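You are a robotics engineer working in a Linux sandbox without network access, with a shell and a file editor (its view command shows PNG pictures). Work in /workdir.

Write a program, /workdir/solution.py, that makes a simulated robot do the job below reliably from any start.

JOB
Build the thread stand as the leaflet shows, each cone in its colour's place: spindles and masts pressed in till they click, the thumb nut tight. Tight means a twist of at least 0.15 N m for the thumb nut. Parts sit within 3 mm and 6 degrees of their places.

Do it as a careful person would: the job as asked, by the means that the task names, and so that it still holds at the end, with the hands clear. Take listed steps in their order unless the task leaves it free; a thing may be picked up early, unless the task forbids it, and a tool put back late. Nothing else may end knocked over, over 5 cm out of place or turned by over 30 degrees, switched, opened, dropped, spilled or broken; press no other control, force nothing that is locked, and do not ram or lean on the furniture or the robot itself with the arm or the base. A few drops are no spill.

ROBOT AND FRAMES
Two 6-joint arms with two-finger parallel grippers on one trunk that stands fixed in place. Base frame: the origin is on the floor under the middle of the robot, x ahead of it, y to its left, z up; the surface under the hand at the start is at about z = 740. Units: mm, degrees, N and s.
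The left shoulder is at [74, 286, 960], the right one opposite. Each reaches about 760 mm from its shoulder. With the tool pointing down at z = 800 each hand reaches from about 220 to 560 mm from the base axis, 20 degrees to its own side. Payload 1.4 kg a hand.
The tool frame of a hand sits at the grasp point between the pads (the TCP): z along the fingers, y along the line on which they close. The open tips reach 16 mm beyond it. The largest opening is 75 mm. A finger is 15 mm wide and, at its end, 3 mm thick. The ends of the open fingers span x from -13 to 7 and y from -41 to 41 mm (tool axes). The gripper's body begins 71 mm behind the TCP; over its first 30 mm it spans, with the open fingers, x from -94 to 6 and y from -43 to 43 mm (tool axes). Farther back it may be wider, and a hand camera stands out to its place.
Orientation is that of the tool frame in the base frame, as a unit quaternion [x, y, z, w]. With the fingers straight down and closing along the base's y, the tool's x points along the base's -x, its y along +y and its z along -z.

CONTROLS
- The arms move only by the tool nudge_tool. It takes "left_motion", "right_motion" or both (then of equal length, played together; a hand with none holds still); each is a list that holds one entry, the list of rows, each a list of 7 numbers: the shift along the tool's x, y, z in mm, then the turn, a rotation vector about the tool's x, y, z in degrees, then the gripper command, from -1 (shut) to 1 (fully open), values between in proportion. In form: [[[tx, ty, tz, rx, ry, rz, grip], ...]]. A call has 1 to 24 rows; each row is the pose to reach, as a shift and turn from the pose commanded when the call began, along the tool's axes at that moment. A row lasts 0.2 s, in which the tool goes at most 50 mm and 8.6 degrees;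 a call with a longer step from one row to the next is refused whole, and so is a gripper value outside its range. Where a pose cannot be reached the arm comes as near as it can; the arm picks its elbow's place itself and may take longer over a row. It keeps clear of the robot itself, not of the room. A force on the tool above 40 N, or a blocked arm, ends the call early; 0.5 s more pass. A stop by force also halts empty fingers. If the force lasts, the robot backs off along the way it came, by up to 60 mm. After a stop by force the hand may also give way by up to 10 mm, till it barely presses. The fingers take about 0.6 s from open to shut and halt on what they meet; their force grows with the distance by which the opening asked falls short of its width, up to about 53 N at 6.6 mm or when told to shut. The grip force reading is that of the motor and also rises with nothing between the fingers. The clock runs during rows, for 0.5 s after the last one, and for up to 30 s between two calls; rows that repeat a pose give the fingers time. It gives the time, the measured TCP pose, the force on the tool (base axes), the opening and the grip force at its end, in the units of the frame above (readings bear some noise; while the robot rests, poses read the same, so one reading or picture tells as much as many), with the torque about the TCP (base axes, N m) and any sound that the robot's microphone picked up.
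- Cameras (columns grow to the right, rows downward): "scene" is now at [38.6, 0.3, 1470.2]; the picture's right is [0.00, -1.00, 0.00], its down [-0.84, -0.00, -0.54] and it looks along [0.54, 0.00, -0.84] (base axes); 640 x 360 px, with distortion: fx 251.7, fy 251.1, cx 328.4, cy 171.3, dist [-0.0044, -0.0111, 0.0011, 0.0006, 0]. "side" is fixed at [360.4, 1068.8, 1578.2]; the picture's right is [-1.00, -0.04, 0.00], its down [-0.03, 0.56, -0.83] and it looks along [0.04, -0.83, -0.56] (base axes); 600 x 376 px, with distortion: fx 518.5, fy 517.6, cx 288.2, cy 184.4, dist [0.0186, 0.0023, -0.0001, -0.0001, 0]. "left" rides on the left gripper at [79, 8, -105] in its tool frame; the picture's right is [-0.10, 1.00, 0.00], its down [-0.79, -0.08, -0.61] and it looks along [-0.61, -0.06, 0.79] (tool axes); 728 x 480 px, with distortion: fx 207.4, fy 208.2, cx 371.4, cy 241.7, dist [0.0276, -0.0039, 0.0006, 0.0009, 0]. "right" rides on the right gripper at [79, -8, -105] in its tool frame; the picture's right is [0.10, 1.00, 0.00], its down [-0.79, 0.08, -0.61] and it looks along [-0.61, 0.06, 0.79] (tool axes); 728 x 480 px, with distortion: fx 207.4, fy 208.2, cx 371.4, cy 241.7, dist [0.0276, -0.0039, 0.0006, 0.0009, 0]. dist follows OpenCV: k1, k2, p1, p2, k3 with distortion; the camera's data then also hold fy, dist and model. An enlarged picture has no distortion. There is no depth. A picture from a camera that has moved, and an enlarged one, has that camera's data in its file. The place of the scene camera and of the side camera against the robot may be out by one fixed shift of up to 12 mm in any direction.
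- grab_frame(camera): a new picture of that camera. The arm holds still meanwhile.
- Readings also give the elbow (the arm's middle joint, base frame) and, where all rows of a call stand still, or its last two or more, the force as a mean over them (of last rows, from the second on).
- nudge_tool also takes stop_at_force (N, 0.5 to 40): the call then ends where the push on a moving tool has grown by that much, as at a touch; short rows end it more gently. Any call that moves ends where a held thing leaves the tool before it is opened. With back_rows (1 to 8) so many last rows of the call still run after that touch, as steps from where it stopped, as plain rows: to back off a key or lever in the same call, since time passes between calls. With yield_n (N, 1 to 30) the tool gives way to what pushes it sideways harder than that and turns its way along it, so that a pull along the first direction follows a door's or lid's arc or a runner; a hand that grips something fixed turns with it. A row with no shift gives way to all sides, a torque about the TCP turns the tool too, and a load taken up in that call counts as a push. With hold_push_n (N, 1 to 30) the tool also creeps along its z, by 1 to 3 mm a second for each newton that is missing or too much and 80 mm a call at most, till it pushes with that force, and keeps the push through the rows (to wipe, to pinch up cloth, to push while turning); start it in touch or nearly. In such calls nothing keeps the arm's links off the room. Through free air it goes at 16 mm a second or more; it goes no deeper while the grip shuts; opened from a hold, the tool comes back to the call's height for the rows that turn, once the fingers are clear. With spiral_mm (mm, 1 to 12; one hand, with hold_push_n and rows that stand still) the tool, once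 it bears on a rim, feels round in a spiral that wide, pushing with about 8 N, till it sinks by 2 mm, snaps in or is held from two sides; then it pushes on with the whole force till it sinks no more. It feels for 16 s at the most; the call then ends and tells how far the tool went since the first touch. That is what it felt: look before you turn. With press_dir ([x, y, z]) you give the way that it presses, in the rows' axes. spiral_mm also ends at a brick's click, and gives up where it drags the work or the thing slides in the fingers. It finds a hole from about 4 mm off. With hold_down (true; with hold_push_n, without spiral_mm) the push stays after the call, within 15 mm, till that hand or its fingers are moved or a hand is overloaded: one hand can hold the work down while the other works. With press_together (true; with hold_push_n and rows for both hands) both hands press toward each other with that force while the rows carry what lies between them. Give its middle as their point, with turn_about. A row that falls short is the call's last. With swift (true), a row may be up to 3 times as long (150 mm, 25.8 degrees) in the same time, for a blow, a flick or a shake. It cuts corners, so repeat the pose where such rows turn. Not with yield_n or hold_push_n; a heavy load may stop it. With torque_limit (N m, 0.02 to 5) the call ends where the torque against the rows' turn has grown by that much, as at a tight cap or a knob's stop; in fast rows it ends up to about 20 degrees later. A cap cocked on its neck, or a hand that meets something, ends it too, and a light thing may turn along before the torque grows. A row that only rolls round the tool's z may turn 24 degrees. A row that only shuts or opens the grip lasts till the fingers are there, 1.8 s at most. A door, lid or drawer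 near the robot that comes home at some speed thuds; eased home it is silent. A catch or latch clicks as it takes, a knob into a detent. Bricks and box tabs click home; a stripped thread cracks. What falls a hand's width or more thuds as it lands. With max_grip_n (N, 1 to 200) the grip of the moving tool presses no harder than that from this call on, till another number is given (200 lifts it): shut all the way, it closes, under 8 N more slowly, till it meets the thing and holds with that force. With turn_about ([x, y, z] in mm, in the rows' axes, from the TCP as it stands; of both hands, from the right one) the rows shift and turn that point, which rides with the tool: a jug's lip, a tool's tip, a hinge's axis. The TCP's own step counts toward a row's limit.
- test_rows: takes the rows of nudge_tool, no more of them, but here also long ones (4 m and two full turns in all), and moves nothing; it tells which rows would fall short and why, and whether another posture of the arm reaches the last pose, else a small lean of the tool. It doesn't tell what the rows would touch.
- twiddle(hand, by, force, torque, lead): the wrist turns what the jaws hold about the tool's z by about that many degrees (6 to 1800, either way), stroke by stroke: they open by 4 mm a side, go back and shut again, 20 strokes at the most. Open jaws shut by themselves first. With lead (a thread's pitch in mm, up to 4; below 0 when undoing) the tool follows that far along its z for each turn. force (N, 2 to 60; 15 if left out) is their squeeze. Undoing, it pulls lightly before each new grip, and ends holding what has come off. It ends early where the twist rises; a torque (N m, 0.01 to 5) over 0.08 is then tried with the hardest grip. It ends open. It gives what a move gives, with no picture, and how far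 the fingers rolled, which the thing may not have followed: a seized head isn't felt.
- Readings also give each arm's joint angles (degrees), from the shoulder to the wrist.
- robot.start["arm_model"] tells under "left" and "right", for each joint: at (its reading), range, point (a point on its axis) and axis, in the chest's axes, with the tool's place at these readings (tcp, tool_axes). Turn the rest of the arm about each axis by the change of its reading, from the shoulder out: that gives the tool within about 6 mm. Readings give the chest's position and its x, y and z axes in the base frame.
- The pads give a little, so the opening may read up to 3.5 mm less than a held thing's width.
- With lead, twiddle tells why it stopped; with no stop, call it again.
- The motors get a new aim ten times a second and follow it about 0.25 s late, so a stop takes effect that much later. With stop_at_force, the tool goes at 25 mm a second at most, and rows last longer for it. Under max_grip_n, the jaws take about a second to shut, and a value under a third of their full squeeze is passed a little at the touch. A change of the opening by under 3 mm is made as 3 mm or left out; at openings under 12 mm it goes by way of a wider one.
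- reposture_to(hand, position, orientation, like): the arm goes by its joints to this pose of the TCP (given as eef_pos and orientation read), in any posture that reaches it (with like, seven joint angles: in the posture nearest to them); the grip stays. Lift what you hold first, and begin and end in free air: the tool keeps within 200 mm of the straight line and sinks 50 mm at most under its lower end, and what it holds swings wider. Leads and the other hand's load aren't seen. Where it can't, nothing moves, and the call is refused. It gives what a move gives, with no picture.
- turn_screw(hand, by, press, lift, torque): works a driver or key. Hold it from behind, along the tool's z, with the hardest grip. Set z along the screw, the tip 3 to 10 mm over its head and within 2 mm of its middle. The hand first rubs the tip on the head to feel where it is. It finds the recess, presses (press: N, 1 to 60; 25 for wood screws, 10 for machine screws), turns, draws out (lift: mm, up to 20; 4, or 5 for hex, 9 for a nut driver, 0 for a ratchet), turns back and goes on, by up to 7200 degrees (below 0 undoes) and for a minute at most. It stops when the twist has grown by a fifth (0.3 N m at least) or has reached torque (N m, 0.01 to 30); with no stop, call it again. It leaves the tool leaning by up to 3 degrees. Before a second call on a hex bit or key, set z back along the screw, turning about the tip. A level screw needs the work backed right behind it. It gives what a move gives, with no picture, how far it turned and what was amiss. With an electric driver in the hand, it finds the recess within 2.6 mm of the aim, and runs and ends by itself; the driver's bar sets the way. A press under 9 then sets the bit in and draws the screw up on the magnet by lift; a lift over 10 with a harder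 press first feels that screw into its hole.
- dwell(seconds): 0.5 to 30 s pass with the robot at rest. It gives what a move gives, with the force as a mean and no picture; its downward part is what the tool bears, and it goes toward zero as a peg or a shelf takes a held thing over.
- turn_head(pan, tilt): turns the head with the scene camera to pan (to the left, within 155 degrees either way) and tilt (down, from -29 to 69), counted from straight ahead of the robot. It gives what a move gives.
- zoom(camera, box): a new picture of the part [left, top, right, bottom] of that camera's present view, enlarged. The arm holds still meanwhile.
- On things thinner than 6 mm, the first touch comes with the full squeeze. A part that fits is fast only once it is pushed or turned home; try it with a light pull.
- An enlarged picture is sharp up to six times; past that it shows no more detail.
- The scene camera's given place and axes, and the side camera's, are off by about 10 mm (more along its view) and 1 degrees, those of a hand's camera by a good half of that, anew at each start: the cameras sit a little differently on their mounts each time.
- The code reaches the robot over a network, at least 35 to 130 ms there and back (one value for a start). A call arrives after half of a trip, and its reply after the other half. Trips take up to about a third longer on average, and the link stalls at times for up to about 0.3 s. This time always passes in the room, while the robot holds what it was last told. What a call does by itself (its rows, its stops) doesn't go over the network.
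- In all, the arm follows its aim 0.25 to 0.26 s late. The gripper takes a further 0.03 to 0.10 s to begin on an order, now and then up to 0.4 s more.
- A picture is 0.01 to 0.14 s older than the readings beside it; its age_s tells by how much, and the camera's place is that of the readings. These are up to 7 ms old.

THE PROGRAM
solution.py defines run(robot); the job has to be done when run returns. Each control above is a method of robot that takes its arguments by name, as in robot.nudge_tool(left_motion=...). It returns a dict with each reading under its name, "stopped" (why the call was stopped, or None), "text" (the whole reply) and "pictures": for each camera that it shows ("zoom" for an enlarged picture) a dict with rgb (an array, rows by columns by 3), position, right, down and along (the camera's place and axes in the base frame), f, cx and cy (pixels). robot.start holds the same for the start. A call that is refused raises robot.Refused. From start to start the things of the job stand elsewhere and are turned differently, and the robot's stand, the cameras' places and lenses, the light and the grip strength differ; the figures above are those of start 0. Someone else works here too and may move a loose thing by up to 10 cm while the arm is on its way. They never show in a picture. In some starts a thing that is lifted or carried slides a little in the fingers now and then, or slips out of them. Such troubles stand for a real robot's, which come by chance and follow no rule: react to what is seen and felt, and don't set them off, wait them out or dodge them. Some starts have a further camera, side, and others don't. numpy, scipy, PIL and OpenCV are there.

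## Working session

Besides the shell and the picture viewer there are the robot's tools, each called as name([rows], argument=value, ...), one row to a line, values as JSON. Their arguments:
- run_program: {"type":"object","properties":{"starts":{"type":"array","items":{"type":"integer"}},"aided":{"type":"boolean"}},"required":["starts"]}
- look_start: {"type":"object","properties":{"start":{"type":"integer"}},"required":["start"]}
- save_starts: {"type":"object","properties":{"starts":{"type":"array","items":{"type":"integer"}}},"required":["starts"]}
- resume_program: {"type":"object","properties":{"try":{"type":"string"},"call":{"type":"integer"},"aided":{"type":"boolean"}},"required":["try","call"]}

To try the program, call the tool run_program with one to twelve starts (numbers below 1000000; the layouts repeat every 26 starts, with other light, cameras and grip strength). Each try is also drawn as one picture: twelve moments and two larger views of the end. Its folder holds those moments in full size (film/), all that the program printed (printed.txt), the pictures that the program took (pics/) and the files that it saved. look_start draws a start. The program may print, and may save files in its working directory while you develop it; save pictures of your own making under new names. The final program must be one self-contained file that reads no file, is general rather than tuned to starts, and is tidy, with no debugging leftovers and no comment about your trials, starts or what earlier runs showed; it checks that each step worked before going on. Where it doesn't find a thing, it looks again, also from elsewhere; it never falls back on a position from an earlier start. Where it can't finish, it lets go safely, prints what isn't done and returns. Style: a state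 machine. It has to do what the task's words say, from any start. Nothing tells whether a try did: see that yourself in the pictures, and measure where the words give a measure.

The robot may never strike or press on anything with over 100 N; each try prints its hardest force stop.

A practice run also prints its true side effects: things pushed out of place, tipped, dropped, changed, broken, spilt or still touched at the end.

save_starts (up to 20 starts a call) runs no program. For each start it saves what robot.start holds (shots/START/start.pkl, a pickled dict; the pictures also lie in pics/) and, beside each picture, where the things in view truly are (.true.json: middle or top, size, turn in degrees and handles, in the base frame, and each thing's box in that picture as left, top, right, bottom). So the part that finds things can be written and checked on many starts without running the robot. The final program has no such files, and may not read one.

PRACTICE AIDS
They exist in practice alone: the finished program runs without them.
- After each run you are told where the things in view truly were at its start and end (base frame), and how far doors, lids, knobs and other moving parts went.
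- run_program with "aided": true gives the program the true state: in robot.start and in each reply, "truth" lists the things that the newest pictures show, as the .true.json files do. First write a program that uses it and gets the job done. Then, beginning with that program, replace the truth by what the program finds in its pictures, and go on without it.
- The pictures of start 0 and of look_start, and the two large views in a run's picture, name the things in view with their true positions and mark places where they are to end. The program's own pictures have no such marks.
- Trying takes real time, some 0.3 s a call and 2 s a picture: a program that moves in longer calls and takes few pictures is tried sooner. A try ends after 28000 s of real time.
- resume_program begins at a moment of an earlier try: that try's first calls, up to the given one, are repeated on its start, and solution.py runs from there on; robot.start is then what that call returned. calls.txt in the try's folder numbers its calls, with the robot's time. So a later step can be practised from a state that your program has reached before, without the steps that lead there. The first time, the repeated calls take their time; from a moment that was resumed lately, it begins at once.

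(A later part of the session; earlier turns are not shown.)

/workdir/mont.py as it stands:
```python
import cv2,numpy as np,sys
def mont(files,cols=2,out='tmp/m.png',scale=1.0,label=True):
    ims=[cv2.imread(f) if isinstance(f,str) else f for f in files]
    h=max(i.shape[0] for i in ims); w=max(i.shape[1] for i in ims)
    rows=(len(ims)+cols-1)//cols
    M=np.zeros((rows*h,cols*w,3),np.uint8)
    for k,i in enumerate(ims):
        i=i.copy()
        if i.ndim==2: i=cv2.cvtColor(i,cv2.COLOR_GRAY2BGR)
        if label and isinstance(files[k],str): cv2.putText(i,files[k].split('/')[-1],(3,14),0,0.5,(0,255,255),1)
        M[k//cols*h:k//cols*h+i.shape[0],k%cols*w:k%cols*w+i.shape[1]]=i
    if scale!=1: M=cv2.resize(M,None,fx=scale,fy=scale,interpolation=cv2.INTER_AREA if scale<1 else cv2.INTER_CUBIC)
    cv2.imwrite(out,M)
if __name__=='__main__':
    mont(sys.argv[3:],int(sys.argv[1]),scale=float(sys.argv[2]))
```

```bash
cd /workdir && cat src/70_machine.py src/58_search.py src/95_dev.py
```

```text
# ---------------------------------------------------------------- the state machine

PATIENCE = 16


class Job:
    """Each state is a method that does its work, checks it and returns the next state; a setback leads to `recover`."""

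    def __init__(self, robot):
        self.world = World(Link(robot))
        self.seats = []
        self.uncalibrated = list(self.world.arms)
        self.move = None
        self.fallback = self.orient
        self.surveyed = self.base_drawn = self.tight = False
        self.progress = self.tries = 0
        self.trouble = None

    def run(self, state):
        while state:
            dev_state(self, state)  #DEV
            try:
                state = state()
            except Exception as trouble:
                dev_trouble(trouble)  #DEV
                self.trouble = trouble
                self.tries += 1
                state = self.recover if self.tries < PATIENCE else self.give_up

    def open_seats(self):
        """The empty places of the first step that is not complete."""
        filled = [part.seat for part in self.world.fitted()]
        empty = [seat for seat in self.seats if seat not in filled]
        return [seat for seat in empty if seat.step == empty[0].step]

    def wanted(self):
        return [part for name in dict.fromkeys(s.name for s in self.open_seats()) for part in self.world.loose(name)]

    def park(self):
        for arm in self.world.arms:
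            self.world.park(arm)

    def orient(self):
        world = self.world
        self.park()
        survey(world, aim_head(world, (0, 8, -8)[self.tries % 3]))
        self.seats = [Seat(k, name, place, world.base) for k, step in enumerate(LEAFLET) for name, place in step]
        self.surveyed = True
        return self.calibrate

    def calibrate(self):
        self.fallback = self.calibrate
        while self.uncalibrated:
            calibrate(self.world, self.uncalibrated[0])
            self.uncalibrated.pop(0)
        return self.choose

    def survey(self):
        self.fallback = self.survey
        self.park()
        survey(self.world, self.world.head.mosaic(OVERVIEW))
        self.surveyed = True
        return self.choose

    def search(self):
        self.fallback = self.survey
        name = self.open_seats()[0].name
        if not search(self.world, name):
            self.tries += 4
            raise Setback(f'no {name} was found')
        return self.choose

    def choose(self):
        world, seats = self.world, self.open_seats()
        self.fallback = self.choose
        if not seats:
            return self.finish if self.tight else self.screw
        if not self.surveyed and not (self.wanted() and undisturbed(world)):
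            return self.survey
        if not self.wanted():
            return self.search
        if not self.base_drawn and not world.fitted():
            return self.draw_base
        self.tries += 1
        if self.tries > PATIENCE:
            return self.give_up
        for part in self.wanted():
            world.surface(part)
        self.move = next(filter(None, (plan(world, self.wanted(), seat) for seat in seats)), None)
        return self.take if self.move else self.make_room

    def draw_base(self):
        way = base_shift(self.world) if self.tries < 3 else None
        if way is not None:
            self.fallback, self.surveyed = self.survey, False
            draw_base(self.world, way)
        self.base_drawn = True
        return self.choose

    def make_room(self):
        """No wanted part can be gripped: a neighbour has to go first, or the part must come nearer."""
        self.fallback, self.surveyed = self.survey, False
        parts = self.wanted()
        self.move = plan_clearing(self.world, parts)
        if self.move:
            return self.take
        if parts[0].kind != 'dish':
            raise Lost(parts[0], 'cannot be gripped where it seems to lie')
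        rake(self.world, parts[0])
        return self.survey

    def take(self):
        self.fallback, self.surveyed = self.choose, False
        say('MOVE', self.move.part.name, self.move.part.at, round(angle(self.move.part.axis, EZ)), desc(self.move.taking), '->', 'seat' if self.move.seat else self.move.target.pose[:3, 3], desc(self.move.putting))  #DEV
        take(self.world, self.move)
        return self.carry

    def carry(self):
        """Sees how the part sits in the fingers, and plans anew if that is not as meant."""
        move = self.move
        arm, part = move.taking.arm, move.part
        seen = measure(self.world, [arm.camera.closeup(part.corners, 25)], part, clasp(arm))
        slid = change(nearest_tool(part, part.pose, move.putting.grip, arm.tool.pose), arm.tool.pose)
        say('in hand', seen, slid, arm.gap)  #DEV
        move.attempts += 1
        if move.attempts > 2 or norm(slid[:3]) > 5 or norm(slid[3:]) > 6 or not seen:
            patience = 8 if KINDS[part.kind].snaps else 3 if seen else 1
            new_target(self.world, move, start_afresh=move.attempts > patience)
        return self.insert if move.seat else self.stage

    def stage(self):
        part = self.move.part
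        descent = Descent(self.world, Body(part.kind, self.move.target.pose), self.move.putting)
        descent.put_down()
        descent.release()
        part.onward = self.move.onward
        if not sight(self.world, part, [descent.arm], part.corners, RESTING):
            raise Lost(part)
        return self.choose

    def insert(self):
        descent = Descent(self.world, self.move.seat, self.move.putting)
        descent.insert()
        self.fallback = self.check
        descent.release(descent.kind.proud)
        return self.check

    def check(self):
        """Looks whether the part sits in its place; if it does not, it is taken again."""
        world, part, seat = self.world, self.move.part, self.move.seat
        kind, nominal = KINDS[part.kind], inv(seat.pose) @ part.pose
        self.fallback = self.choose
        seen = sight(world, part, [self.move.taking.arm], part.corners, SEATED)
        off = part.at - seat.at
        say('SEATED', part.name, seen, off, round(angle(part.axis, EZ), 1), 'yaw', round(bearing((inv(seat.pose) @ part.pose)[:3, 0]), 1), world.link.reading['time'], dev_truth(part))  #DEV
        if kind.snaps:
            part.pose = seat.pose @ nominal
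        elif norm(off[:2]) > 4.5 or off[2] > kind.proud + 2 or angle(part.axis, EZ) > (8 if kind.proud else 3.5):
            part.sunk = max(kind.lead - off[2], 0)
            raise Setback(f'the {part.name} does not sit in its place')
        part.attach(world.base)
        part.seat = seat
        if len(world.fitted()) > self.progress:
            self.progress, self.tries = len(world.fitted()), 0
        return self.choose if seen else self.survey

    def screw(self):
        self.fallback = self.survey
        screwing = Screwing(self.world, next(part for part in self.world.fitted() if part.kind == 'nut'))
        screwing.begin()
        screwing.run_down()
        screwing.tighten()
        self.tight = True
        screwing.end()
        return self.survey

    def recover(self):
        """Frees the hands, sees what they still hold, and picks the work up again."""
        world, trouble = self.world, self.trouble
        world.link.call('dwell', seconds=1.0)
        if isinstance(trouble, Lost) and trouble.part in world.parts:
            world.parts.remove(trouble.part)
            world.phantoms.append(trouble.part)
            self.fallback = self.survey
        for arm in world.arms:
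            if arm.load and arm.gap < max(0.4 * self.move.taking.width, self.move.taking.width - 14):
                world.parts.remove(arm.load)
                arm.load, self.fallback = None, self.survey
            if not arm.load and arm.grip == -1:
                arm.open(opening(arm.gap))
            arm.withdraw()
        return self.carry if any(arm.load for arm in world.arms) else self.fallback

    def finish(self):
        self.park()
        print('The thread stand is built and its nut is tight.')

    def give_up(self):
        """Puts down what is held, clears the hands away and tells what is left to do."""
        for arm in self.world.arms:
                if arm.load:
                    move = self.move
                    move.target, move.putting, move.seat = move.source, move.taking, None
                    arm.withdraw()
                    new_target(self.world, move, start_afresh=True)
                    self.stage()
                arm.load = None
                arm.open(opening(arm.gap))
                arm.withdraw()
                self.world.park(arm)
        undone = [name for step in LEAFLET for name, _ in step]
        for part in self.world.fitted():
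            undone.remove(part.name)
        print(f'Stopped because {self.trouble or "the work made no headway"}.')
        print(f'Not fitted: {", ".join(undone) or "nothing"}. The nut is {"tight" if self.tight else "not tight"}.')


def run(robot):
    if dev_run(robot): return  #DEV
    job = Job(robot)
    job.run(job.orient)
# ---------------------------------------------------------------- looking round

OVERVIEW = np.array([(250, -680, 740), (250, 720, 740), (900, 680, 740), (900, -560, 740), (980, 0, 1020)])
SEARCH_ORDER = ('navy cone', 'pink cone', 'yellow cone', 'holder', 'dish', 'guide', 'collar', 'nut',
                'black mast', 'silver mast', 'spindle')
CALIBRATION_POSES = (((420, 200, 990), -10, 70, 0), ((520, 120, 1010), -40, 55, 30), ((480, 330, 980), -30, 65, -50))


def aim_head(world, pan):
    """Turns the head to the table and finds the mat, from which everything else is measured."""
    link = world.link
    link.call('turn_head', pan=pan, tilt=55)
    picture = link.call('grab_frame', camera='scene')['pictures']['scene']
    world.head = Camera(link, 'scene', Body('lens', camera_pose(picture)), picture)
    view = world.head.mosaic(OVERVIEW)
    world.mat = find_mat(view)
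    return view


def survey(world, view):
    """Brings the world up to date with a view of the whole table."""
    scan = Scan(world, view)
    scan.find_base()
    if not world.leaflet:
        world.leaflet = next((body for _, body in scan.upright('leaflet', 120, 2, np.arange(-40, 41, 4))), None)
    scan.review()
    scan.find_stock()
    scan.find_parts(SEARCH_ORDER)
    world.clutter = scan.clutter()
    dev_survey(world, view)  #DEV


def undisturbed(world):
    """Whether a glance with the head shows the base and the loose parts where they were."""
    bodies = [world.base, *world.loose()]
    view = world.head.closeup(np.vstack([apply(b.pose, b.shape.tips) for b in bodies]), 10)
    found = [Trace(view, body, world.scenery(view.eye), 2.0).support(2.0) for body in bodies]
    say('glance', ' '.join(f'{b.kind[:3]}{e.mean():.2f}/{len(e)}' for b, e in zip(bodies, found) if len(e) and e.mean() < 0.6))  #DEV
    return all(len(edges) < 30 or edges.mean() > 0.33 for edges in found)


def search(world, name):
    """Looks for a part with the hand cameras, from one side after another."""
    spots = [p.middle for p in world.phantoms if p.name == name][-1:]
    spots += list(apply(world.mat.pose, [(x, y, 0) for x in (130, -80) for y in (-130, 130, -380, 380)]))
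    for spot in spots:
        for arm in sorted(world.arms, key=lambda arm: norm(arm.root - spot)):
            world.park(world.other(arm))
            if world.watch(arm, spot + level(circle(30, count=8), 25), dips=(42, 70), distances=(200, 320), may_hide=0.25):
                view = arm.camera.mosaic(spot + level(circle(190, count=12), 0), 400.0)
                world.locate([view])
                with contextlib.suppress(Setback):
                    Scan(world, view).find_parts([name])
                break
        if world.loose(name):
            return True
    return False


def calibrate(world, arm):
    """Learns where the arm's camera is: on the hand by the fingers, in the room by the things on the mat."""
    lens, glimpses, located = Body('lens', np.eye(4)), [], 0
    arm.set_gap(OPEN)
    world.park(world.other(arm))
    for place, azimuth, pitch, roll in CALIBRATION_POSES:
        place = np.multiply(place, (1, arm.side, 1)) + EY * world.base.at[1]
        world.travel(arm, arm.model.solve(frame(aimed(azimuth * arm.side, pitch, roll * arm.side), place)))
        world.base_play = BASE_PUSHED
        located += world.locate([arm.camera.whole()], tries=25, least=0.65)
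        tips = apply(arm.tool.pose, [(x, y, z) for y in (-42, 42) for x, z in ((6, 16), (-30, -15), (6, -30))])
        glimpses.append(arm.camera.closeup(tips, 12))
        glimpses[-1].eye = lens
    lens.pose = arm.model.mount()
    H = np.eye(len(arm.model.values))[Calibration.MOUNT]
    fingers = [Body(f.kind, f.local) for f in arm.fingers]
    fit = Fit(list(itertools.product(glimpses, fingers)), {lens: arm.model.doubt(H)}).search().refine()
    dev_fit('fingers', fit)  #DEV
    if located < 2 or fit.support()[0] < 0.6:
        raise Setback(f'the {arm.name} camera cannot find its place')
    arm.model.learn(H, *fit.outcome(lens))
    arm.update()
import os, pickle, sys, time
np.set_printoptions(precision=2, suppress=True, linewidth=200)
RESUME = None
DEV = dict(n=0, calls=0, pics=0, t0=time.time(), log=[], truth=None, draw=True)


def say(*a):
    with open('say.txt', 'a') as f:
        print(f'[{DEV["calls"]}]', *a, file=f)


def dev_call(link, control, arguments, reply):
    DEV['calls'] += 1
    DEV['pics'] += len(reply.get('pictures', {}))
    if reply.get('truth'):
        DEV['truth'] = reply['truth']
    known = ('time', 'left_', 'right_', 'chest', 'head', 'right joints', 'left joints', 'picture', 'truth')
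    extra = [l for l in reply['text'].split('\n') if l and not l.startswith(known)]
    if extra and control not in ('zoom', 'grab_frame'):
        say('TEXT', control, ' | '.join(extra)[:400])
    DEV['log'].append((control, arguments, {k: v for k, v in reply.items() if k not in ('pictures', 'truth')}, [a.order.copy() for a in link.arms]))


def dev_fit(tag, fit):
    if sys._getframe(2).f_code.co_name == 'prove':
        return
    DEV['n'] += 1
    traces = fit.traces(4)
    s, n = fit.support()
    say(f'fit{DEV["n"]} {tag} sup {s:.2f}/{n}', ' '.join(f'{m.kind}{fit.outcome(m)[0].round(1).tolist()}' for m in fit.movers if tag != 'locate' or m.kind in ('lens', 'base', 'guide')).replace(', ', ' '), *[f'{fit.support(v)[0]:.2f}' for v in fit.scenery and dict.fromkeys(v for v, _ in fit.pairs) if len(fit.scenery) > 1])
    if not DEV['draw'] or sys._getframe(2).f_code.co_name in ('prove', 'shows', 'find_base'):
        return
    os.makedirs('ov', exist_ok=True)
    for k, view in enumerate(dict.fromkeys(v for v, _ in fit.pairs)):
        im = view.rgb[:, :, ::-1].copy()
        for t in traces:
            if t.view is view:
                for uv, s in zip(t.uv, t.support()):
                    u, v = np.rint(uv).astype(int)
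                    im[v:v + 2, u:u + 1] = (0, 255, 0) if s > .4 else (0, 0, 255)
        if view.size[0] == 728:
            im = im[::-1, ::-1].copy()
        cv2.imwrite(f'ov/{DEV["n"]:03d}_{k}_{tag.replace(" ", "")}.jpg', im, [1, 90])


class DevPickler(pickle.Pickler):
    def persistent_id(self, o):
        if o is DEV.get('robot'): return 'robot'
        if isinstance(o, Shape):
            return next((('shape', k) for k, v in SHAPES.items() if v is o), None)
        if isinstance(o, np.ndarray) and o.dtype == np.uint8 and o.size > 10000: return 'picture'
        if isinstance(o, type) and o.__module__ == __name__: return ('class', o.__name__)


class DevUnpickler(pickle.Unpickler):
    def persistent_load(self, p):
        return DEV.get('robot') if p == 'robot' else None if p == 'picture' else SHAPES[p[1]] if p[0] == 'shape' else globals()[p[1]]


def dev_load(path):
    return DevUnpickler(open(path, 'rb')).load()


def dev_state(job, state):
    name = state.__name__
    say('STATE', name, 'tries', job.tries, 't', job.world.link.reading['time'])
    if name in ('choose', 'recover', 'screw', 'carry', 'insert', 'survey', 'check'):
        os.makedirs('ck', exist_ok=True)
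        trouble, job.trouble = job.trouble, None
        DevPickler(open(f'ck/{DEV["calls"]}_{name}.pkl', 'wb')).dump((job, name, DEV['calls'], DEV['n'], getattr(trouble, 'part', None)))
        job.trouble = trouble


def dev_sight(world, part, arms, doubts):
    if DEV['draw']:
        os.makedirs('sights', exist_ok=True)
        DevPickler(open(f'sights/{DEV["calls"]}.pkl', 'wb')).dump((world, part, arms, doubts))


def dev_truth(part):
    T = [t for t in DEV['truth'] or [] if part.kind.split()[-1] in t['name'] and (part.kind != 'cone' or 'thread' in t['name']) and (part.kind[-4:] != 'mast' or part.kind == t['name'])]
    t = min(T, key=lambda t: norm(t['centre'] - part.middle), default=None)
    return t and f"T{t['centre']} y{t['yaw']} t{t['tilt']}"


def dev_trouble(trouble):
    say('TROUBLE', repr(trouble))
    if not isinstance(trouble, Setback):
        import traceback
        say(traceback.format_exc())


def dev_run(robot):
    DEV['robot'] = robot
    try:
        if RESUME:
            job, name, DEV['calls'], DEV['n'], part = dev_load(RESUME)
            job.trouble = Lost(part) if part else None
        else:
            job, name = Job(robot), 'orient'
        job.run(getattr(job, name))
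    finally:
        dev_end()
    return True


def dev_survey(world, view):
    im = view.rgb[:, :, ::-1].copy()
    for b in world.things():
        if b.kind == 'clutter':
            cv2.polylines(im, [cv2.convexHull(np.int32(view.project(b.shape.tips)[0]))], True, (255, 0, 255), 2)
            continue
        t = Trace(view, b, world.scenery(view.eye), 3)
        for uv, s in zip(t.uv, t.support()):
            u, v = np.rint(uv).astype(int)
            im[v:v + 2, u:u + 2] = (0, 255, 0) if s > .4 else (0, 0, 255)
    cv2.imwrite(f'survey{DEV["calls"]:04d}.jpg', im, [1, 88])
    say('SURVEY', 'base', world.base.at, 'missing', [n for n in SEARCH_ORDER if world.missing(n)], 'clutter', len(world.clutter))


def dev_end():
    pickle.dump(DEV['log'], open('log.pkl', 'wb'))
    say('END pics', DEV['pics'], 'real', round(time.time() - DEV['t0']), 'cpu', round(time.process_time()))


def desc(r):
    z = r.tool[:3, 2]
    return f'{r.arm.name[0]} p{np.degrees(np.arcsin(-z[2])):.0f} az{bearing(z):.0f} d{r.drop:.0f} ${r.price:.1f}'
```

```bash
cd /workdir && cat tmp/f9.py; cat replay.py; cat src/25_parts.py
```

```text
import sys;sys.path.insert(0,'/workdir')
from replay import *
r=Run('031_start71')
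for c in (219,249,274):
    j=r.job(c,'choose');w=j.world;d=j.wanted()[0]
    s=Site(w,d,d.pose);print(c,d.at,angle(d.axis,EZ),w.off_mat(d.at)[0],norm((d.at-w.arms[0].root)[:2]),np.isfinite(s.price).sum(),s.best() and desc(s.best()))
    for b in w.things():
        if b is not d and norm((b.middle-d.middle)[:2])<150: print('   ',b.kind,b.middle.round())
j=r.job(249,'choose');w=j.world;d=j.wanted()[0];at=d.at
for dx in range(-10,40,5):
    row=[]
    for dz in (-1,0,1):
        d.pose=shift(714+dx,363,740+dz);s=Site(w,d,d.pose);row.append(s.best() and desc(s.best()))
    print(dx,row)
import json,glob,pickle,os,sys
from lib import *
import lib
from mont import mont
DEV['draw']=False
lib.say=lambda *a:None
def loadpic(f):
    d=json.load(open(f.replace('.png','.json')));d['rgb']=cv2.imread(f)[:,:,::-1].copy();return d
class Run:
    def __init__(s,p):
        s.dir=glob.glob(f'/workdir/runs/{p}')[0] if glob.glob(f'/workdir/runs/{p}') else glob.glob(f'/workdir/runs/{p}*')[0]
        s.log=pickle.load(open(s.dir+'/log.pkl','rb'))
        P=sorted(glob.glob(s.dir+'/pics/*.png'),key=lambda f:int(f.split('/')[-1].split('_')[0]))
        P=[f for f in P if not f.split('/')[-1].startswith('000')]
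        calls=[k+1 for k,l in enumerate(s.log) if l[0] in('zoom','grab_frame')]
        s.pics=dict(zip(calls,P));s.ok=len(calls)==len(P)
        s.cks=sorted((int(os.path.basename(f).split('_')[0]),os.path.basename(f).split('_',1)[1][:-4],f) for f in glob.glob(s.dir+'/ck/*.pkl'))
    def job(s,call,name=None):
        return dev_load(next(f for c,n,f in s.cks if c==call and name in(None,n)))[0]
    def view(s,call,job):
        cam=s.log[call-1][1]['camera'];w=job.world
        return View(loadpic(s.pics[call]),w.head.eye if cam=='scene' else next(a.eye for a in w.arms if a.name==cam))
def draw(view,bodies,scenery=(),sc=1,flip=True):
    im=cv2.resize(view.rgb[:,:,::-1],None,fx=sc,fy=sc,interpolation=cv2.INTER_CUBIC)
    for b in bodies:
        t=Trace(view,b,[*bodies,*scenery],5/sc)
        for uv,s in zip(t.uv,t.support()):
            u,v=np.rint((uv+.5)*sc-.5).astype(int);im[v,u]=(0,255,0) if s>.4 else (0,0,255)
    return im[::-1,::-1].copy() if flip else im
def checks(r):
    """(job, view) for each look after a release"""
    for (c0,n0,_),(c,n,f) in zip(r.cks,r.cks[1:]):
        if n0=='check' and c in r.pics:
            j=dev_load(f)[0];yield c,j,r.view(c,j)
class Tape:
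    """plays back a run's replies"""
    class Refused(Exception): pass
    def __init__(s,r,k): s.r,s.k=r,k
    def __getattr__(s,control):
        def f(**a):
            c,args,rep,_=s.r.log[s.k];s.k+=1
            if c!=control: raise KeyboardInterrupt
            rep=dict(rep)
            if s.k in s.r.pics: rep['pictures']={'zoom' if c=='zoom' else args['camera']:loadpic(s.r.pics[s.k])}
            return rep
        return f
def freeze(b): return Body(b.kind,b.pose.copy(),shape=b.shape)
def sights(r,state='insert'):
    out=[];orig=lib.measure
    def hook(world,views,part,doubts):
        ok=orig(world,views,part,doubts);V=[]
        for v in views:
            v2=copy.copy(v);v2.eye=freeze(v.eye);V.append((v2,[freeze(b) for b in world.scenery(v.eye) if b is not part]))
        out.append((part.kind,V,part.pose.copy(),DEV['robot'].k));return ok
    lib.measure=hook
    for c,n,f in r.cks:
        if n==state:
            DEV['robot']=Tape(r,c);j=dev_load(f)[0]
            try: getattr(j,state)()
            except (Setback,KeyboardInterrupt) as e: pass
    lib.measure=orig
    return out
def first_view(r):
    """world (bare) and mosaic of the first survey"""
    c,n,f=r.cks[0];j=dev_load(f)[0];w=j.world
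    k=next(i for i,l in enumerate(r.log) if l[0]=='zoom')
    k0=next(i for i,l in enumerate(r.log) if l[0]=='grab_frame')
    pic=loadpic(r.pics[k0+1]);tape=Tape(r,k);w.link.robot=tape;w.link.reading=r.log[k0-1][2]
    for a in w.arms: a.update()
    fitted=w.head.eye.pose;w.head.eye.pose=camera_pose(pic)
    v=w.head.mosaic(OVERVIEW);w.head.eye.pose=fitted
    return w,v
# ---------------------------------------------------------------- the things of the job

TABLE_TOP, MAT_TOP = 740.0, 749.0
MAT_HALF = np.array([159.8, 420.0])
PLATE_TOP, SOCKET_X, SOCKET_TOP, PITCH_Y = 19.2, 67.0, 44.5, 85.0
LEAFLET_FACE = frame(about(1, -60), (0, 0, 3))

# The leaflet's steps: for each part, its name and its place in the base's axes.
ROW = (0, PITCH_Y, -PITCH_Y)
LEAFLET = [
    [('spindle', (0, y, 6)) for y in ROW],
    [('dish', (0, y, 20)) for y in ROW],
    [('holder', (0, y, 24)) for y in ROW],
    [(f'{colour} cone', (0, y, 24)) for colour, y in zip(('pink', 'navy', 'yellow'), ROW)],
    [('black mast', (SOCKET_X, 0, 23))],
    [('silver mast', (SOCKET_X, 0, 133))],
    [('guide', (SOCKET_X, 0, 245))],
    [('collar', (SOCKET_X, 0, 261))],
    [('nut', (SOCKET_X, 0, 269))],
]


def mat_shape():
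    x, y = MAT_HALF
    return Shape(2.5).rim(rectangle(-x, x, -y, y), 0, hole=True).box(-x, x, -y, y, -9, 0)


def base_shape():
    shape = Shape().prism(rectangle(-39.1, 89.8, -130, 130, 20), 0, PLATE_TOP, foot=False)
    shape.prism(square(31.0, SOCKET_X), PLATE_TOP, SOCKET_TOP, foot=False)
    for y in (-PITCH_Y, 0, PITCH_Y):
        shape.rim(circle(4.2, (0, y), 20), PLATE_TOP, hole=True)
    return shape.rim(square(12.55, SOCKET_X), SOCKET_TOP, hole=True)


def spindle_shape():
    shape = Shape().drum(0, 1.9, 3, 3.9, top=False).drum(3, 3.9, 14, 3.9, False, False).drum(14, 6.8, 17, 6.8)
    return shape.drum(17, 3.9, 95, 3.9, False, False).drum(95, 3.9, 99, 1.7, False)


def dish_shape():
    shape = Shape().drum(0, 27.1, 1.9, 29.1, top=False, full=False).drum(1.9, 29.1, 11, 29.1, full=False)
    shape.wall(2, 11, 27, 29).rim(circle(27), 11, hole=True).bore(7.5, 0, 4)
    return shape.solid(np.vstack([level(circle(27, count=16), z) for z in (0, 4)]))


def holder_shape():
    shape = Shape().drum(0, 7.9, 45, 7.9, False, False).bore(4.5, 0, 45)
    profile = np.array([[17.2, 0], [13.7, 41], [10.85, 45]])
    for k in range(8):
        out, side = heading(45 * k), heading(45 * k + 90)
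        ridge = np.outer(profile[:, 0], out) + np.outer(profile[:, 1], EZ)
        for way in (-side, side):
            shape.edge(out * 8 + way * 1.2, ridge[0] + way * 1.2, way)
            shape.edge(ridge[0] + way * 1.2, ridge[1] + way * 1.2, way, out)
            shape.edge(ridge[1] + way * 1.2, ridge[2] + way * 1.2, way, unit(out + EZ))
        if k < 4:
            shape.solid(np.vstack([r + way * 1.2 for r in (ridge, ridge * (-1, -1, 1)) for way in (-side, side)]))
    return shape


def cone_shape():
    shape = Shape().drum(0, 20.1, 8, 19.6, top=False).drum(8.7, 27.7, 96, 19.6).rim(circle(18.6), 0, -1, True)
    return shape.drum(98, 12.4, 105, 11.9, False).rim(circle(10.3), 105, hole=True)


def black_shape():
    shape = Shape().prism(square(12), 0, 22.5, top=False).prism(square(17.7), 22.3, 132)
    return shape.rim(square(12.6), 132, hole=True)


def silver_shape():
    shape = Shape().prism(square(12), 0, 22.5, top=False).prism(square(15.7), 22.3, 111.8)
    shape.prism(square(10), 111.7, 123, False, False).box(-4, 4, -4, 4, 123, 128)
    return shape.drum(128, 2.8, 146.7, 2.8, False, False).drum(146.7, 2.8, 148, 2, False)


def guide_shape():
    shape = Shape().prism(square(23.5), 0, 15.8).rim(square(10.8), 15.8, hole=True)
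    shape.prism(rectangle(-76, -58, -97.8, 97.8), 0, 9.8).prism(rectangle(-60, -10, -7.6, 7.6), 0, 9.8)
    for y in (-PITCH_Y, 0, PITCH_Y):
        shape.rim(circle(5.8, (-SOCKET_X, y), 20), 11, hole=True)
    return shape


def nut_shape():
    shape = Shape().drum(0, 7.4, 2.9, 7.4, top=False).drum(2.9, 12.6, 14, 12.6, False, False, False)
    return shape.prism(circle(11.7), 2.9, 14).bore(3.2, 0, 14)


def leaflet_shape():
    face = apply(LEAFLET_FACE, level(rectangle(0, 300, -211, 211), 0))
    shape = Shape(4.0).solid(np.vstack([face, face * (1, 1, 0)]))
    for a, b in zip(face, np.roll(face, -1, 0)):
        shape.edge(a, b, LEAFLET_FACE[:3, 2])
    return shape


def finger_shape(side):
    """A finger, with its inner face on y = 0."""
    tip = [(x, t, 15.6) for x in (-5, 6.3) for t in (0, 2.2)]
    waist = [(x, t, -13) for x in (-30, 6.5) for t in (0, 7)]
    root = [(x, t, z) for x, z in ((-65, -50), (6, -50), (-80, -70), (6, -70)) for t in (0, 24)]
    shape = Shape().solid(np.array(tip + waist) * (1, side, 1)).solid(np.array(waist + root) * (1, side, 1))
    for a, b in (((-4.33, -0.43, 15), (-40.5, 1.38, -25)), ((6.3, 2.09, 14.5), (6.54, 6.82, -12.8)),
                 ((6.54, 6.82, -12.8), (6.04, 23.1, -50)), ((5.3, 0.3, 15.6), (5.3, 2.5, 15.6))):
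        shape.edge(np.multiply(a, (1, side, 1)), np.multiply(b, (1, side, 1)), EX)
    return shape


SHAPES = {
    'table': Shape().box(-100, 1200, -1200, 1200, -100, 0),
    'trunk': Shape().box(-200, 183, -420, 420, 600, 915).box(-100, 120, -370, 370, 900, 1080).box(-100, 70, -70, 70, 900, 1600),
    'mat': mat_shape(),
    'leaflet': leaflet_shape(),
    'spindle block': Shape().prism(square(24.7), 0, 17.8),
    'mast block': Shape().prism(square(28.4), 0, 24.5),
    'peg': Shape().drum(0, 7, 8, 7, top=False),
    'base': base_shape(),
    'spindle': spindle_shape(),
    'dish': dish_shape(),
    'holder': holder_shape(),
    'cone': cone_shape(),
    'black mast': black_shape(),
    'silver mast': silver_shape(),
    'guide': guide_shape(),
    'collar': Shape().drum(0.3, 10.9, 7.65, 10.9).bore(3.8, 0, 8),
    'nut': nut_shape(),
    'finger': finger_shape(1),
    'thumb': finger_shape(-1),
    'palm': Shape().box(-94, 6, -43, 43, -101, -66).box(-76, -12, -32, 32, -205, -101),
    'lens': Shape().box(-14, 14, -14, 14, -25, 2),
}


class Part(Body):
    """A part to be fitted; `sunk` is how far it must rise to come free."""

    def __init__(self, name, pose, sunk=0.0, parent=None):
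        super().__init__('cone' if name.endswith('cone') else name, pose, parent)
        self.name = name
        self.sunk = sunk
        self.seat = None
        self.onward = []

    @property
    def corners(self):
        return apply(self.pose, self.shape.beads)


class Seat(Part):
    """The place of a part in the stand, and the leaflet's step that fills it."""

    def __init__(self, step, name, place, base):
        super().__init__(name, shift(*place), parent=base)
        self.step = step
```

```bash
cd /workdir && cat src/50_world.py; cat src/40_kinematics.py
```

```text
# ---------------------------------------------------------------- the scene as far as it is known

BASE_STILL = spread((0.4, 0.4, 0.01), (0.01, 0.01, 0.15))
BASE_PUSHED = spread((2.5, 2.5, 0.01), (0.01, 0.01, 1.5))
PART_PLAY = spread((1.0, 1.0, 0.7), (0.7, 0.7, 1.0))
GUIDE_PLAY = spread((0.4, 0.4, 1.0), 2.0)
ARM_GAP = 50.0


class World:
    def __init__(self, link):
        self.link = link
        self.arms = link.arms
        self.room = [Body('table', shift(z=TABLE_TOP)), Body('trunk', np.eye(4))]
        self.head = self.mat = self.base = None
        self.fixtures = []
        self.leaflet = None
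        self.parts = []
        self.clutter = []
        self.phantoms = []
        self.base_play = BASE_PUSHED
        self.dice = np.random.default_rng(0)

    def other(self, arm):
        return self.arms[arm is self.arms[0]]

    def things(self):
        return [b for b in (self.mat, self.base, self.leaflet, *self.fixtures, *self.parts, *self.clutter) if b]

    def scenery(self, eye):
        """What may hide something from this eye."""
        bodies = [b for b in self.things() if b.kind != 'clutter']
        for arm in self.arms:
            bodies += [b for b in arm.bodies if b is not eye]
            if arm.eye is not eye:
                bodies += arm.limbs()
        return bodies

    def obstacles(self, arm, but=()):
        return [b for b in (*self.room, *self.things()) if b not in but and not b.rides(arm.eye)]

    def fitted(self):
        return [p for p in self.parts if p.seat]

    def loose(self, name=None):
        return [p for p in self.parts if p.parent is None and name in (None, p.name)]

    def missing(self, name):
        return sum(n == name for step in LEAFLET for n, _ in step) - sum(p.name == name for p in self.parts)

    def landmarks(self):
        return [b for b in (self.mat, self.base, *self.fixtures, *self.fitted()) if b]

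    def fit(self, views, bodies, free):
        pairs = [(v, b) for v in views for b in bodies]
        return Fit(pairs, free, self.scenery)

    def locate(self, views, tries=1, least=0.45):
        """Finds the hand cameras that took these views, and the base, by the landmarks in them."""
        arms = [a for a in self.arms if any(v.eye is a.eye for v in views)]
        slopes = [a.model.expect(a.q) for a in arms]
        for arm in arms:
            arm.update()
        free = {a.eye: a.model.doubt(H) for a, H in zip(arms, slopes)}
        loose = {p: p.local for p in self.fitted() if not KINDS[p.kind].snaps and any(v.faces(p) for v in views)}
        free.update({self.base: self.base_play, **{p: GUIDE_PLAY for p in loose if p.kind == 'guide'}})
        fit = self.fit(views, self.landmarks(), {**free, **{p: PART_PLAY for p in loose if p not in free}})
        before = fit.snapshot()
        fit.persist(len(free), tries, self.dice)
        dev_fit('locate', fit)  #DEV
        good = all(support > least and count > 20 for support, count in map(fit.support, views))
        if good:
            for arm, H in zip(arms, slopes):
                arm.model.learn(H, *fit.outcome(arm.eye))
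            if fit.support(self.base)[1] > 60:
                self.base_play = BASE_STILL
        else:
            fit.restore(before)
        for part, local in loose.items():
            part.local = local
        for arm in arms:
            arm.update()
        return good

    def gauge(self, views, part, doubt, least=0.5):
        """Corrects a part's pose by these views; tells how well they show it, or zero if not well enough."""
        before, found = part.local, []
        for phase in (0, 11, 22, -11) if part.kind == 'holder' else (0,):
            part.local = before @ spin(phase)
            fit = self.fit(views, [part], {part: doubt}).solve()
            support, count = fit.support()
            found.append((support * (count >= 12), part.local))
        support, pose = max(found, key=by_score)
        part.local = pose if support >= least else before
        return support if support >= least else 0.0

    def off_mat(self, points):
        """How far points lie beyond the mat's nearest edge, and the way out over that edge."""
        local = apply(inv(self.mat.pose), points)[..., :2]
        beyond = np.abs(local) - MAT_HALF
        outward = np.sign(local) * (beyond == beyond.max(-1, keepdims=True))
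        return beyond.max(-1), outward @ self.mat.pose[:3, :2].T

    def grounded(self, shape, pose):
        """The pose, raised or lowered till the shape rests on the table, the mat or the base's plate."""
        points = apply(pose, np.vstack([shape.tips, shape.beads]))
        floor = np.where(self.off_mat(points)[0] < -1, MAT_TOP, TABLE_TOP)
        if self.base and shape is not self.base.shape:
            x, y, _ = apply(inv(self.base.pose), points).T
            floor[(np.abs(x - 25) < 62) & (np.abs(y) < 127)] = self.base.at[2] + PLATE_TOP
        return moved(pose, EZ * (floor - points[:, 2]).max())

    def surface(self, part):
        """Raises a resting part that was measured a little too deep in the ground."""
        pose = self.grounded(part.shape, part.pose)
        if 0 < pose[2, 3] - part.at[2] < 4.5:
            part.pose = pose

    def room_at(self, arm, q, gap=None, but=()):
        """The arm's clearance in each of the postures q; the other arm gets a wider berth."""
        carried = arm.load and apply(inv(arm.tool.pose) @ arm.load.pose, arm.load.shape.beads)
        balls, other = arm.balls(np.atleast_2d(q), arm.gap if gap is None else gap, carried), self.other(arm)
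        apart = clearance(*balls, [*other.bodies, *other.limbs()], 30 + ARM_GAP) - ARM_GAP
        return np.minimum(clearance(*balls, self.obstacles(arm, but)), apart)

    def detour(self, arm, start, goal):
        """A random posture that may lead round an obstacle: higher up, and drawn back."""
        draw = self.dice.uniform
        if draw() < 0.5:
            tool = arm.model.tool(start)
            back = unit((arm.root - tool[:3, 3]) * (1, 1, 0)) * draw(0, 120) - tool[:3, 2] * draw(0, 60)
            via = arm.model.solve(moved(tool, (back + EZ * draw(0, 250)) * draw(0.2, 1)))
            if slack(via) > 2:
                return via
        aside = draw((-15, -50, -30, -30, -25, -25), (15, 5, 45, 30, 25, 25)) * draw(0.15, 1)
        return np.clip(start + np.clip(draw(-0.5, 1.5), 0, 1) * (goal - start) + aside, LOWEST + 4, HIGHEST - 4)

    def route(self, arm, goal, margin=14.0):
        """Waypoints that lead to the goal posture clear of everything, or None: two trees grow till they meet."""
        ends = np.array([arm.q, goal])
        spare = np.minimum(self.room_at(arm, ends) - 1.5, margin)

        def free_share(a, b):
            path = np.linspace(a, b, int(np.abs(b - a).max() / 1.2) + 2)
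            near = norm(path[:, None] - ends, axis=2)
            free = self.room_at(arm, path) > np.minimum((spare + 0.5 * near).min(1), margin)
            return 1.0 if free.all() else 0.7 * free.argmin() / len(path)

        def nearest(tree, q):
            return min(tree, key=lambda branch: norm((branch[-1] - q) * (1, 1, 1, 0.6, 0.5, 0.3)))

        def shortened(path):
            rest = path[max(k for k in range(1, len(path)) if k == 1 or free_share(path[0], path[k]) == 1):]
            return rest if len(rest) == 1 else np.vstack([rest[:1], shortened(rest)])

        if free_share(*ends) == 1:
            return ends[1:]
        trees = [[ends[:1]], [ends[1:]]]
        for side in (0, 1) * 200:
            via = self.detour(arm, ends[side], ends[1 - side])
            branch = nearest(trees[side], via)
            step = (via - branch[-1]) * free_share(branch[-1], via)
            if norm(step) > 3:
                branch = np.vstack([branch, branch[-1] + step])
                trees[side].append(branch)
                meeting = nearest(trees[1 - side], branch[-1])
                if free_share(branch[-1], meeting[-1]) == 1:
                    return shortened(np.vstack([branch, meeting[::-1]])[::1 - 2 * side])
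        return None

    def travel(self, arm, goal, waypoints=None):
        if waypoints is None and slack(goal) > -3:
            waypoints = self.route(arm, goal)
        if waypoints is None:
            raise Setback(f'no free way for the {arm.name} arm')
        arm.follow(waypoints, 26.0 if arm.load else 38.0, corners=True)
        if arm.adrift:
            arm.anchor()
            arm.follow([goal])

    def approach(self, arm, tool):
        """Takes a hand to this pose, with the other arm out of the way."""
        self.park(self.other(arm))
        self.travel(arm, arm.model.solve(tool))

    def park(self, arm):
        goal = inverse(arm.side, frame(aimed(40 * arm.side, 65), (270, 500 * arm.side, 1030)))
        if np.abs(goal - arm.q).max() > 4:
            self.travel(arm, goal)

    def lookouts(self, arm, points, across=None, dips=(5, 55), distances=(150, 360), may_hide=0.0, count=4000):
        """Postures from which the arm's camera sees the points, the best first; if asked, from across a direction."""
        centre, draw = points.mean(0), self.dice.uniform
        towards = bearing(centre - arm.root) + draw(-85, 85, count)
        dip, distance = draw(*dips, count), draw(*distances, count)
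        R = aimed(towards + draw(-35, 35, count), draw(15, 85, count), draw(-45, 45, count) * draw(0, 2, count))
        eyes = centre - aimed(towards, dip)[:, :, 2] * distance[:, None]
        q = np.vstack([arm.q, arm.model.solve(frame(R, eyes - R @ arm.model.mount()[:3, 3]))])
        q = q[(slack(q) > 4) | (np.arange(len(q)) == 0)]
        cameras = arm.model.camera(q)
        local = apply(inv(cameras), points)
        framed = (np.abs(local[..., :2]) < local[..., 2:] * (1.3, 0.9)).all((1, 2))
        sight = centre - cameras[:, :3, 3]
        framed &= angle(sight, EZ) - 90 > dips[0] - 15
        cost = norm(sight, axis=1) / 150 + np.sqrt(norm(q - arm.q, axis=1)) / 12 + angle(sight, cameras[:, :3, 2]) / 60
        if across is not None:
            cost += 4 * (unit(sight) @ unit(across)) ** 2 + 2 * unit(sight)[:, 2] ** 2
        others = [b for b in self.scenery(arm.eye) if not b.rides(arm.eye)]
        own = [b for b in self.scenery(arm.eye) if b.rides(arm.eye)]
        for k in np.flatnonzero(framed)[np.argsort(cost[framed])][:250]:
            back = arm.eye.pose @ inv(cameras[k])
            lost = hidden(cameras[k, :3, 3], points, others, -0.3) | hidden(arm.eye.at, apply(back, points), own, 4)
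            if lost.mean() <= may_hide and self.room_at(arm, q[k])[0] > 24:
                yield q[k]

    def watch(self, arm, points, **wishes):
        """Takes the arm to a lookout on the points; tells whether there is one."""
        for q in itertools.islice(self.lookouts(arm, points, **wishes), 3):
            if np.array_equal(q, arm.q):
                return True
            waypoints = self.route(arm, q)
            if waypoints is not None:
                self.travel(arm, q, waypoints)
                return True
        return False
# ---------------------------------------------------------------- the arm's geometry

ROOT = np.array([60.0, 300.0, 960.0])
SHOULDER, UPPER_ARM, FOREARM, WRIST = 20.0, 264.0, np.array([245.0, 0, 60.0]), 74.0
WRIST_MOTOR, TOOL = 70.0, np.array([44.0, 0, 166.3])
STRAIGHT_ELBOW = np.degrees(np.arctan2(FOREARM[2], FOREARM[0]))
LOWEST = np.array([-100.0, -60, STRAIGHT_ELBOW + 8, -86, 8, -116])
HIGHEST = np.array([100.0, 110, 165, 86, 172, 116])
STIFFNESS = np.array([80.0, 80, 80, 12, 10, 10]) * np.pi / 180
FRICTION_LAG = np.array([0.12, 0.35, 0.15, 0.25, 0.15, 0.15])


def skeleton(side, q):
    """The tool's pose, and a point and the axis of each joint, for joint angles q."""
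    q = np.asarray(q, float)
    R1 = about(2, -side * q[..., 0])
    R2 = R1 @ about(1, q[..., 1])
    R3 = R2 @ about(1, q[..., 2] - 90)
    R4 = R3 @ about(1, q[..., 3] - 90)
    R5 = R4 @ about(0, side * (q[..., 4] - 90))
    R6 = R5 @ about(2, side * q[..., 5]) * (-1, 1, -1)
    root = np.broadcast_to(ROOT * (1, side, 1), R1.shape[:-1])
    shoulder = root + R1[..., 0] * SHOULDER
    elbow = shoulder + R2[..., 2] * UPPER_ARM
    knuckle = elbow + R3 @ FOREARM
    wrist = knuckle - R4[..., 2] * WRIST
    points = np.stack([root, shoulder, elbow, knuckle, wrist + R4[..., 0] * WRIST_MOTOR, wrist], -2)
    axes = np.stack([-side * R1[..., 2], *[R1[..., 1]] * 3, side * R4[..., 0], side * R5[..., 2]], -2)
    return frame(R6, wrist + R6 @ TOOL), points, axes


def forward(side, q):
    return skeleton(side, q)[0]


def inverse(side, pose):
    """Joint angles for tool poses; not a number where a pose is out of reach."""
    R = pose[..., :3, :3]
    wrist = pose[..., :3, 3] - R @ TOOL - ROOT * (1, side, 1)
    azimuth = bearing(wrist)
    R = about(2, -azimuth) @ R
    q5 = side * np.degrees(np.arcsin(np.clip(R[..., 1, 2], -1, 1)))
    lean = np.arctan2(-R[..., 0, 2], -R[..., 2, 2])
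    out = norm(wrist[..., :2], axis=-1) - SHOULDER + WRIST * np.sin(lean)
    up = wrist[..., 2] + WRIST * np.cos(lean)
    fore = norm(FOREARM)
    cosine = (out ** 2 + up ** 2 - UPPER_ARM ** 2 - fore ** 2) / (2 * UPPER_ARM * fore)
    bend = np.arccos(np.where(np.abs(cosine) <= 1, cosine, np.nan))
    q2 = np.degrees(np.arctan2(out, up) - np.arctan2(fore * np.sin(bend), UPPER_ARM + fore * np.cos(bend)))
    q3 = np.degrees(bend) + STRAIGHT_ELBOW
    q4 = np.degrees(lean) + 180 - q2 - q3
    R = about(0, -side * q5) @ about(1, -np.degrees(lean)) @ R
    q6 = side * bearing(-R[..., 0])
    return np.stack([-side * azimuth, q2, q3, q4, q5 + 90, q6], -1)


def slack(q):
    """Degrees left to the nearest joint limit; below zero where q is not feasible."""
    return np.nan_to_num(np.minimum(q - LOWEST, HIGHEST - q).min(-1), nan=-99.0)


def jacobian(side, q, point):
    """Millimetres (of the point) and degrees in world axes for each degree of each joint."""
    _, points, axes = skeleton(side, q)
    return np.vstack([np.cross(axes, point - points).T * np.pi / 180, axes.T])


class Calibration:
    """Learns from the hand camera's pictures where it truly is for given joint readings."""

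    STAND, ZERO, GAIN, SAG, LOCAL, MOUNT = (slice(k, k + 6) for k in range(0, 36, 6))
    PRIOR = np.array([11, 11, 4, 0.4, 0.9, 0.9, 0.6, 1.5, 1.5, 3, 3, 3, 0.15, 0.25, 0.2, 0.2, 0.35, 0.1,
                      0.01, 0.1, 0.1, 0.3, 0.1, 0.05, 0.06, 0.08, 0.08, 0.12, 0.12, 0.12, 4, 4, 4, 0.45, 0.45, 0.45])
    NOISE = spread(0.05, 0.01)
    MEMORY = 60.0

    def __init__(self, side, mount, q):
        self.side = side
        self.nominal = mount
        self.values = np.zeros(len(self.PRIOR))
        self.cov = np.diag(self.PRIOR ** 2)
        self.last = q

    def stand(self, values):
        root = frame(p=ROOT * (1, self.side, 1))
        return moved(root, values[self.STAND]) @ inv(root)

    def mount(self, values=None):
        return moved(self.nominal, (self.values if values is None else values)[self.MOUNT])

    def error(self, q, values):
        """True less read joint angles."""
        tool, points, axes = skeleton(self.side, q)
        lever = apply(tool, (-40, 0, -110))[..., None, :] - points
        weight = (np.cross(lever, (0, 0, -0.011)) * axes).sum(-1)
        return (values[self.ZERO] + values[self.LOCAL] + values[self.SAG] * weight
                + values[self.GAIN] * np.radians(q - np.array([0, 30, 80, 40, 90, 0])))

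    def tool(self, q, values=None):
        values = self.values if values is None else values
        return self.stand(values) @ forward(self.side, q + self.error(q, values))

    def camera(self, q, values=None):
        return self.tool(q, values) @ self.mount(values)

    def joints(self, q):
        return apply(self.stand(self.values), skeleton(self.side, q + self.error(q, self.values))[1])

    def jacobian(self, q, point):
        return jacobian(self.side, q + self.error(q, self.values), apply(inv(self.stand(self.values)), point))

    def solve(self, pose):
        """The joint readings at which the tool truly has this pose."""
        true = inverse(self.side, inv(self.stand(self.values)) @ pose)
        q = true - self.error(true - self.values[self.ZERO], self.values)
        return np.where(slack(true)[..., None] > -2, q, np.nan)

    def slope(self, q):
        nudges = self.values + np.eye(len(self.values)) * 0.05
        return change(self.camera(q), np.array([self.camera(q, v) for v in nudges])).T / 0.05

    def expect(self, q):
        """How the camera's pose depends on the values; what was learnt locally fades with the way gone since."""
        keep = np.ones(len(self.values))
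        keep[self.LOCAL] = np.exp(-(norm(q - self.last) + 1) / self.MEMORY)
        self.values = self.values * keep
        self.cov = self.cov * np.outer(keep, keep) + np.diag(self.PRIOR ** 2 * (1 - keep ** 2))
        self.last = q
        return self.slope(q)

    def doubt(self, H):
        return H @ self.cov @ H.T + self.NOISE

    def learn(self, H, step, posterior):
        prior = self.doubt(H)
        gain = self.cov @ H.T @ inv(prior)
        self.values = self.values + gain @ step
        self.cov = self.cov - gain @ (prior - posterior) @ gain.T
```

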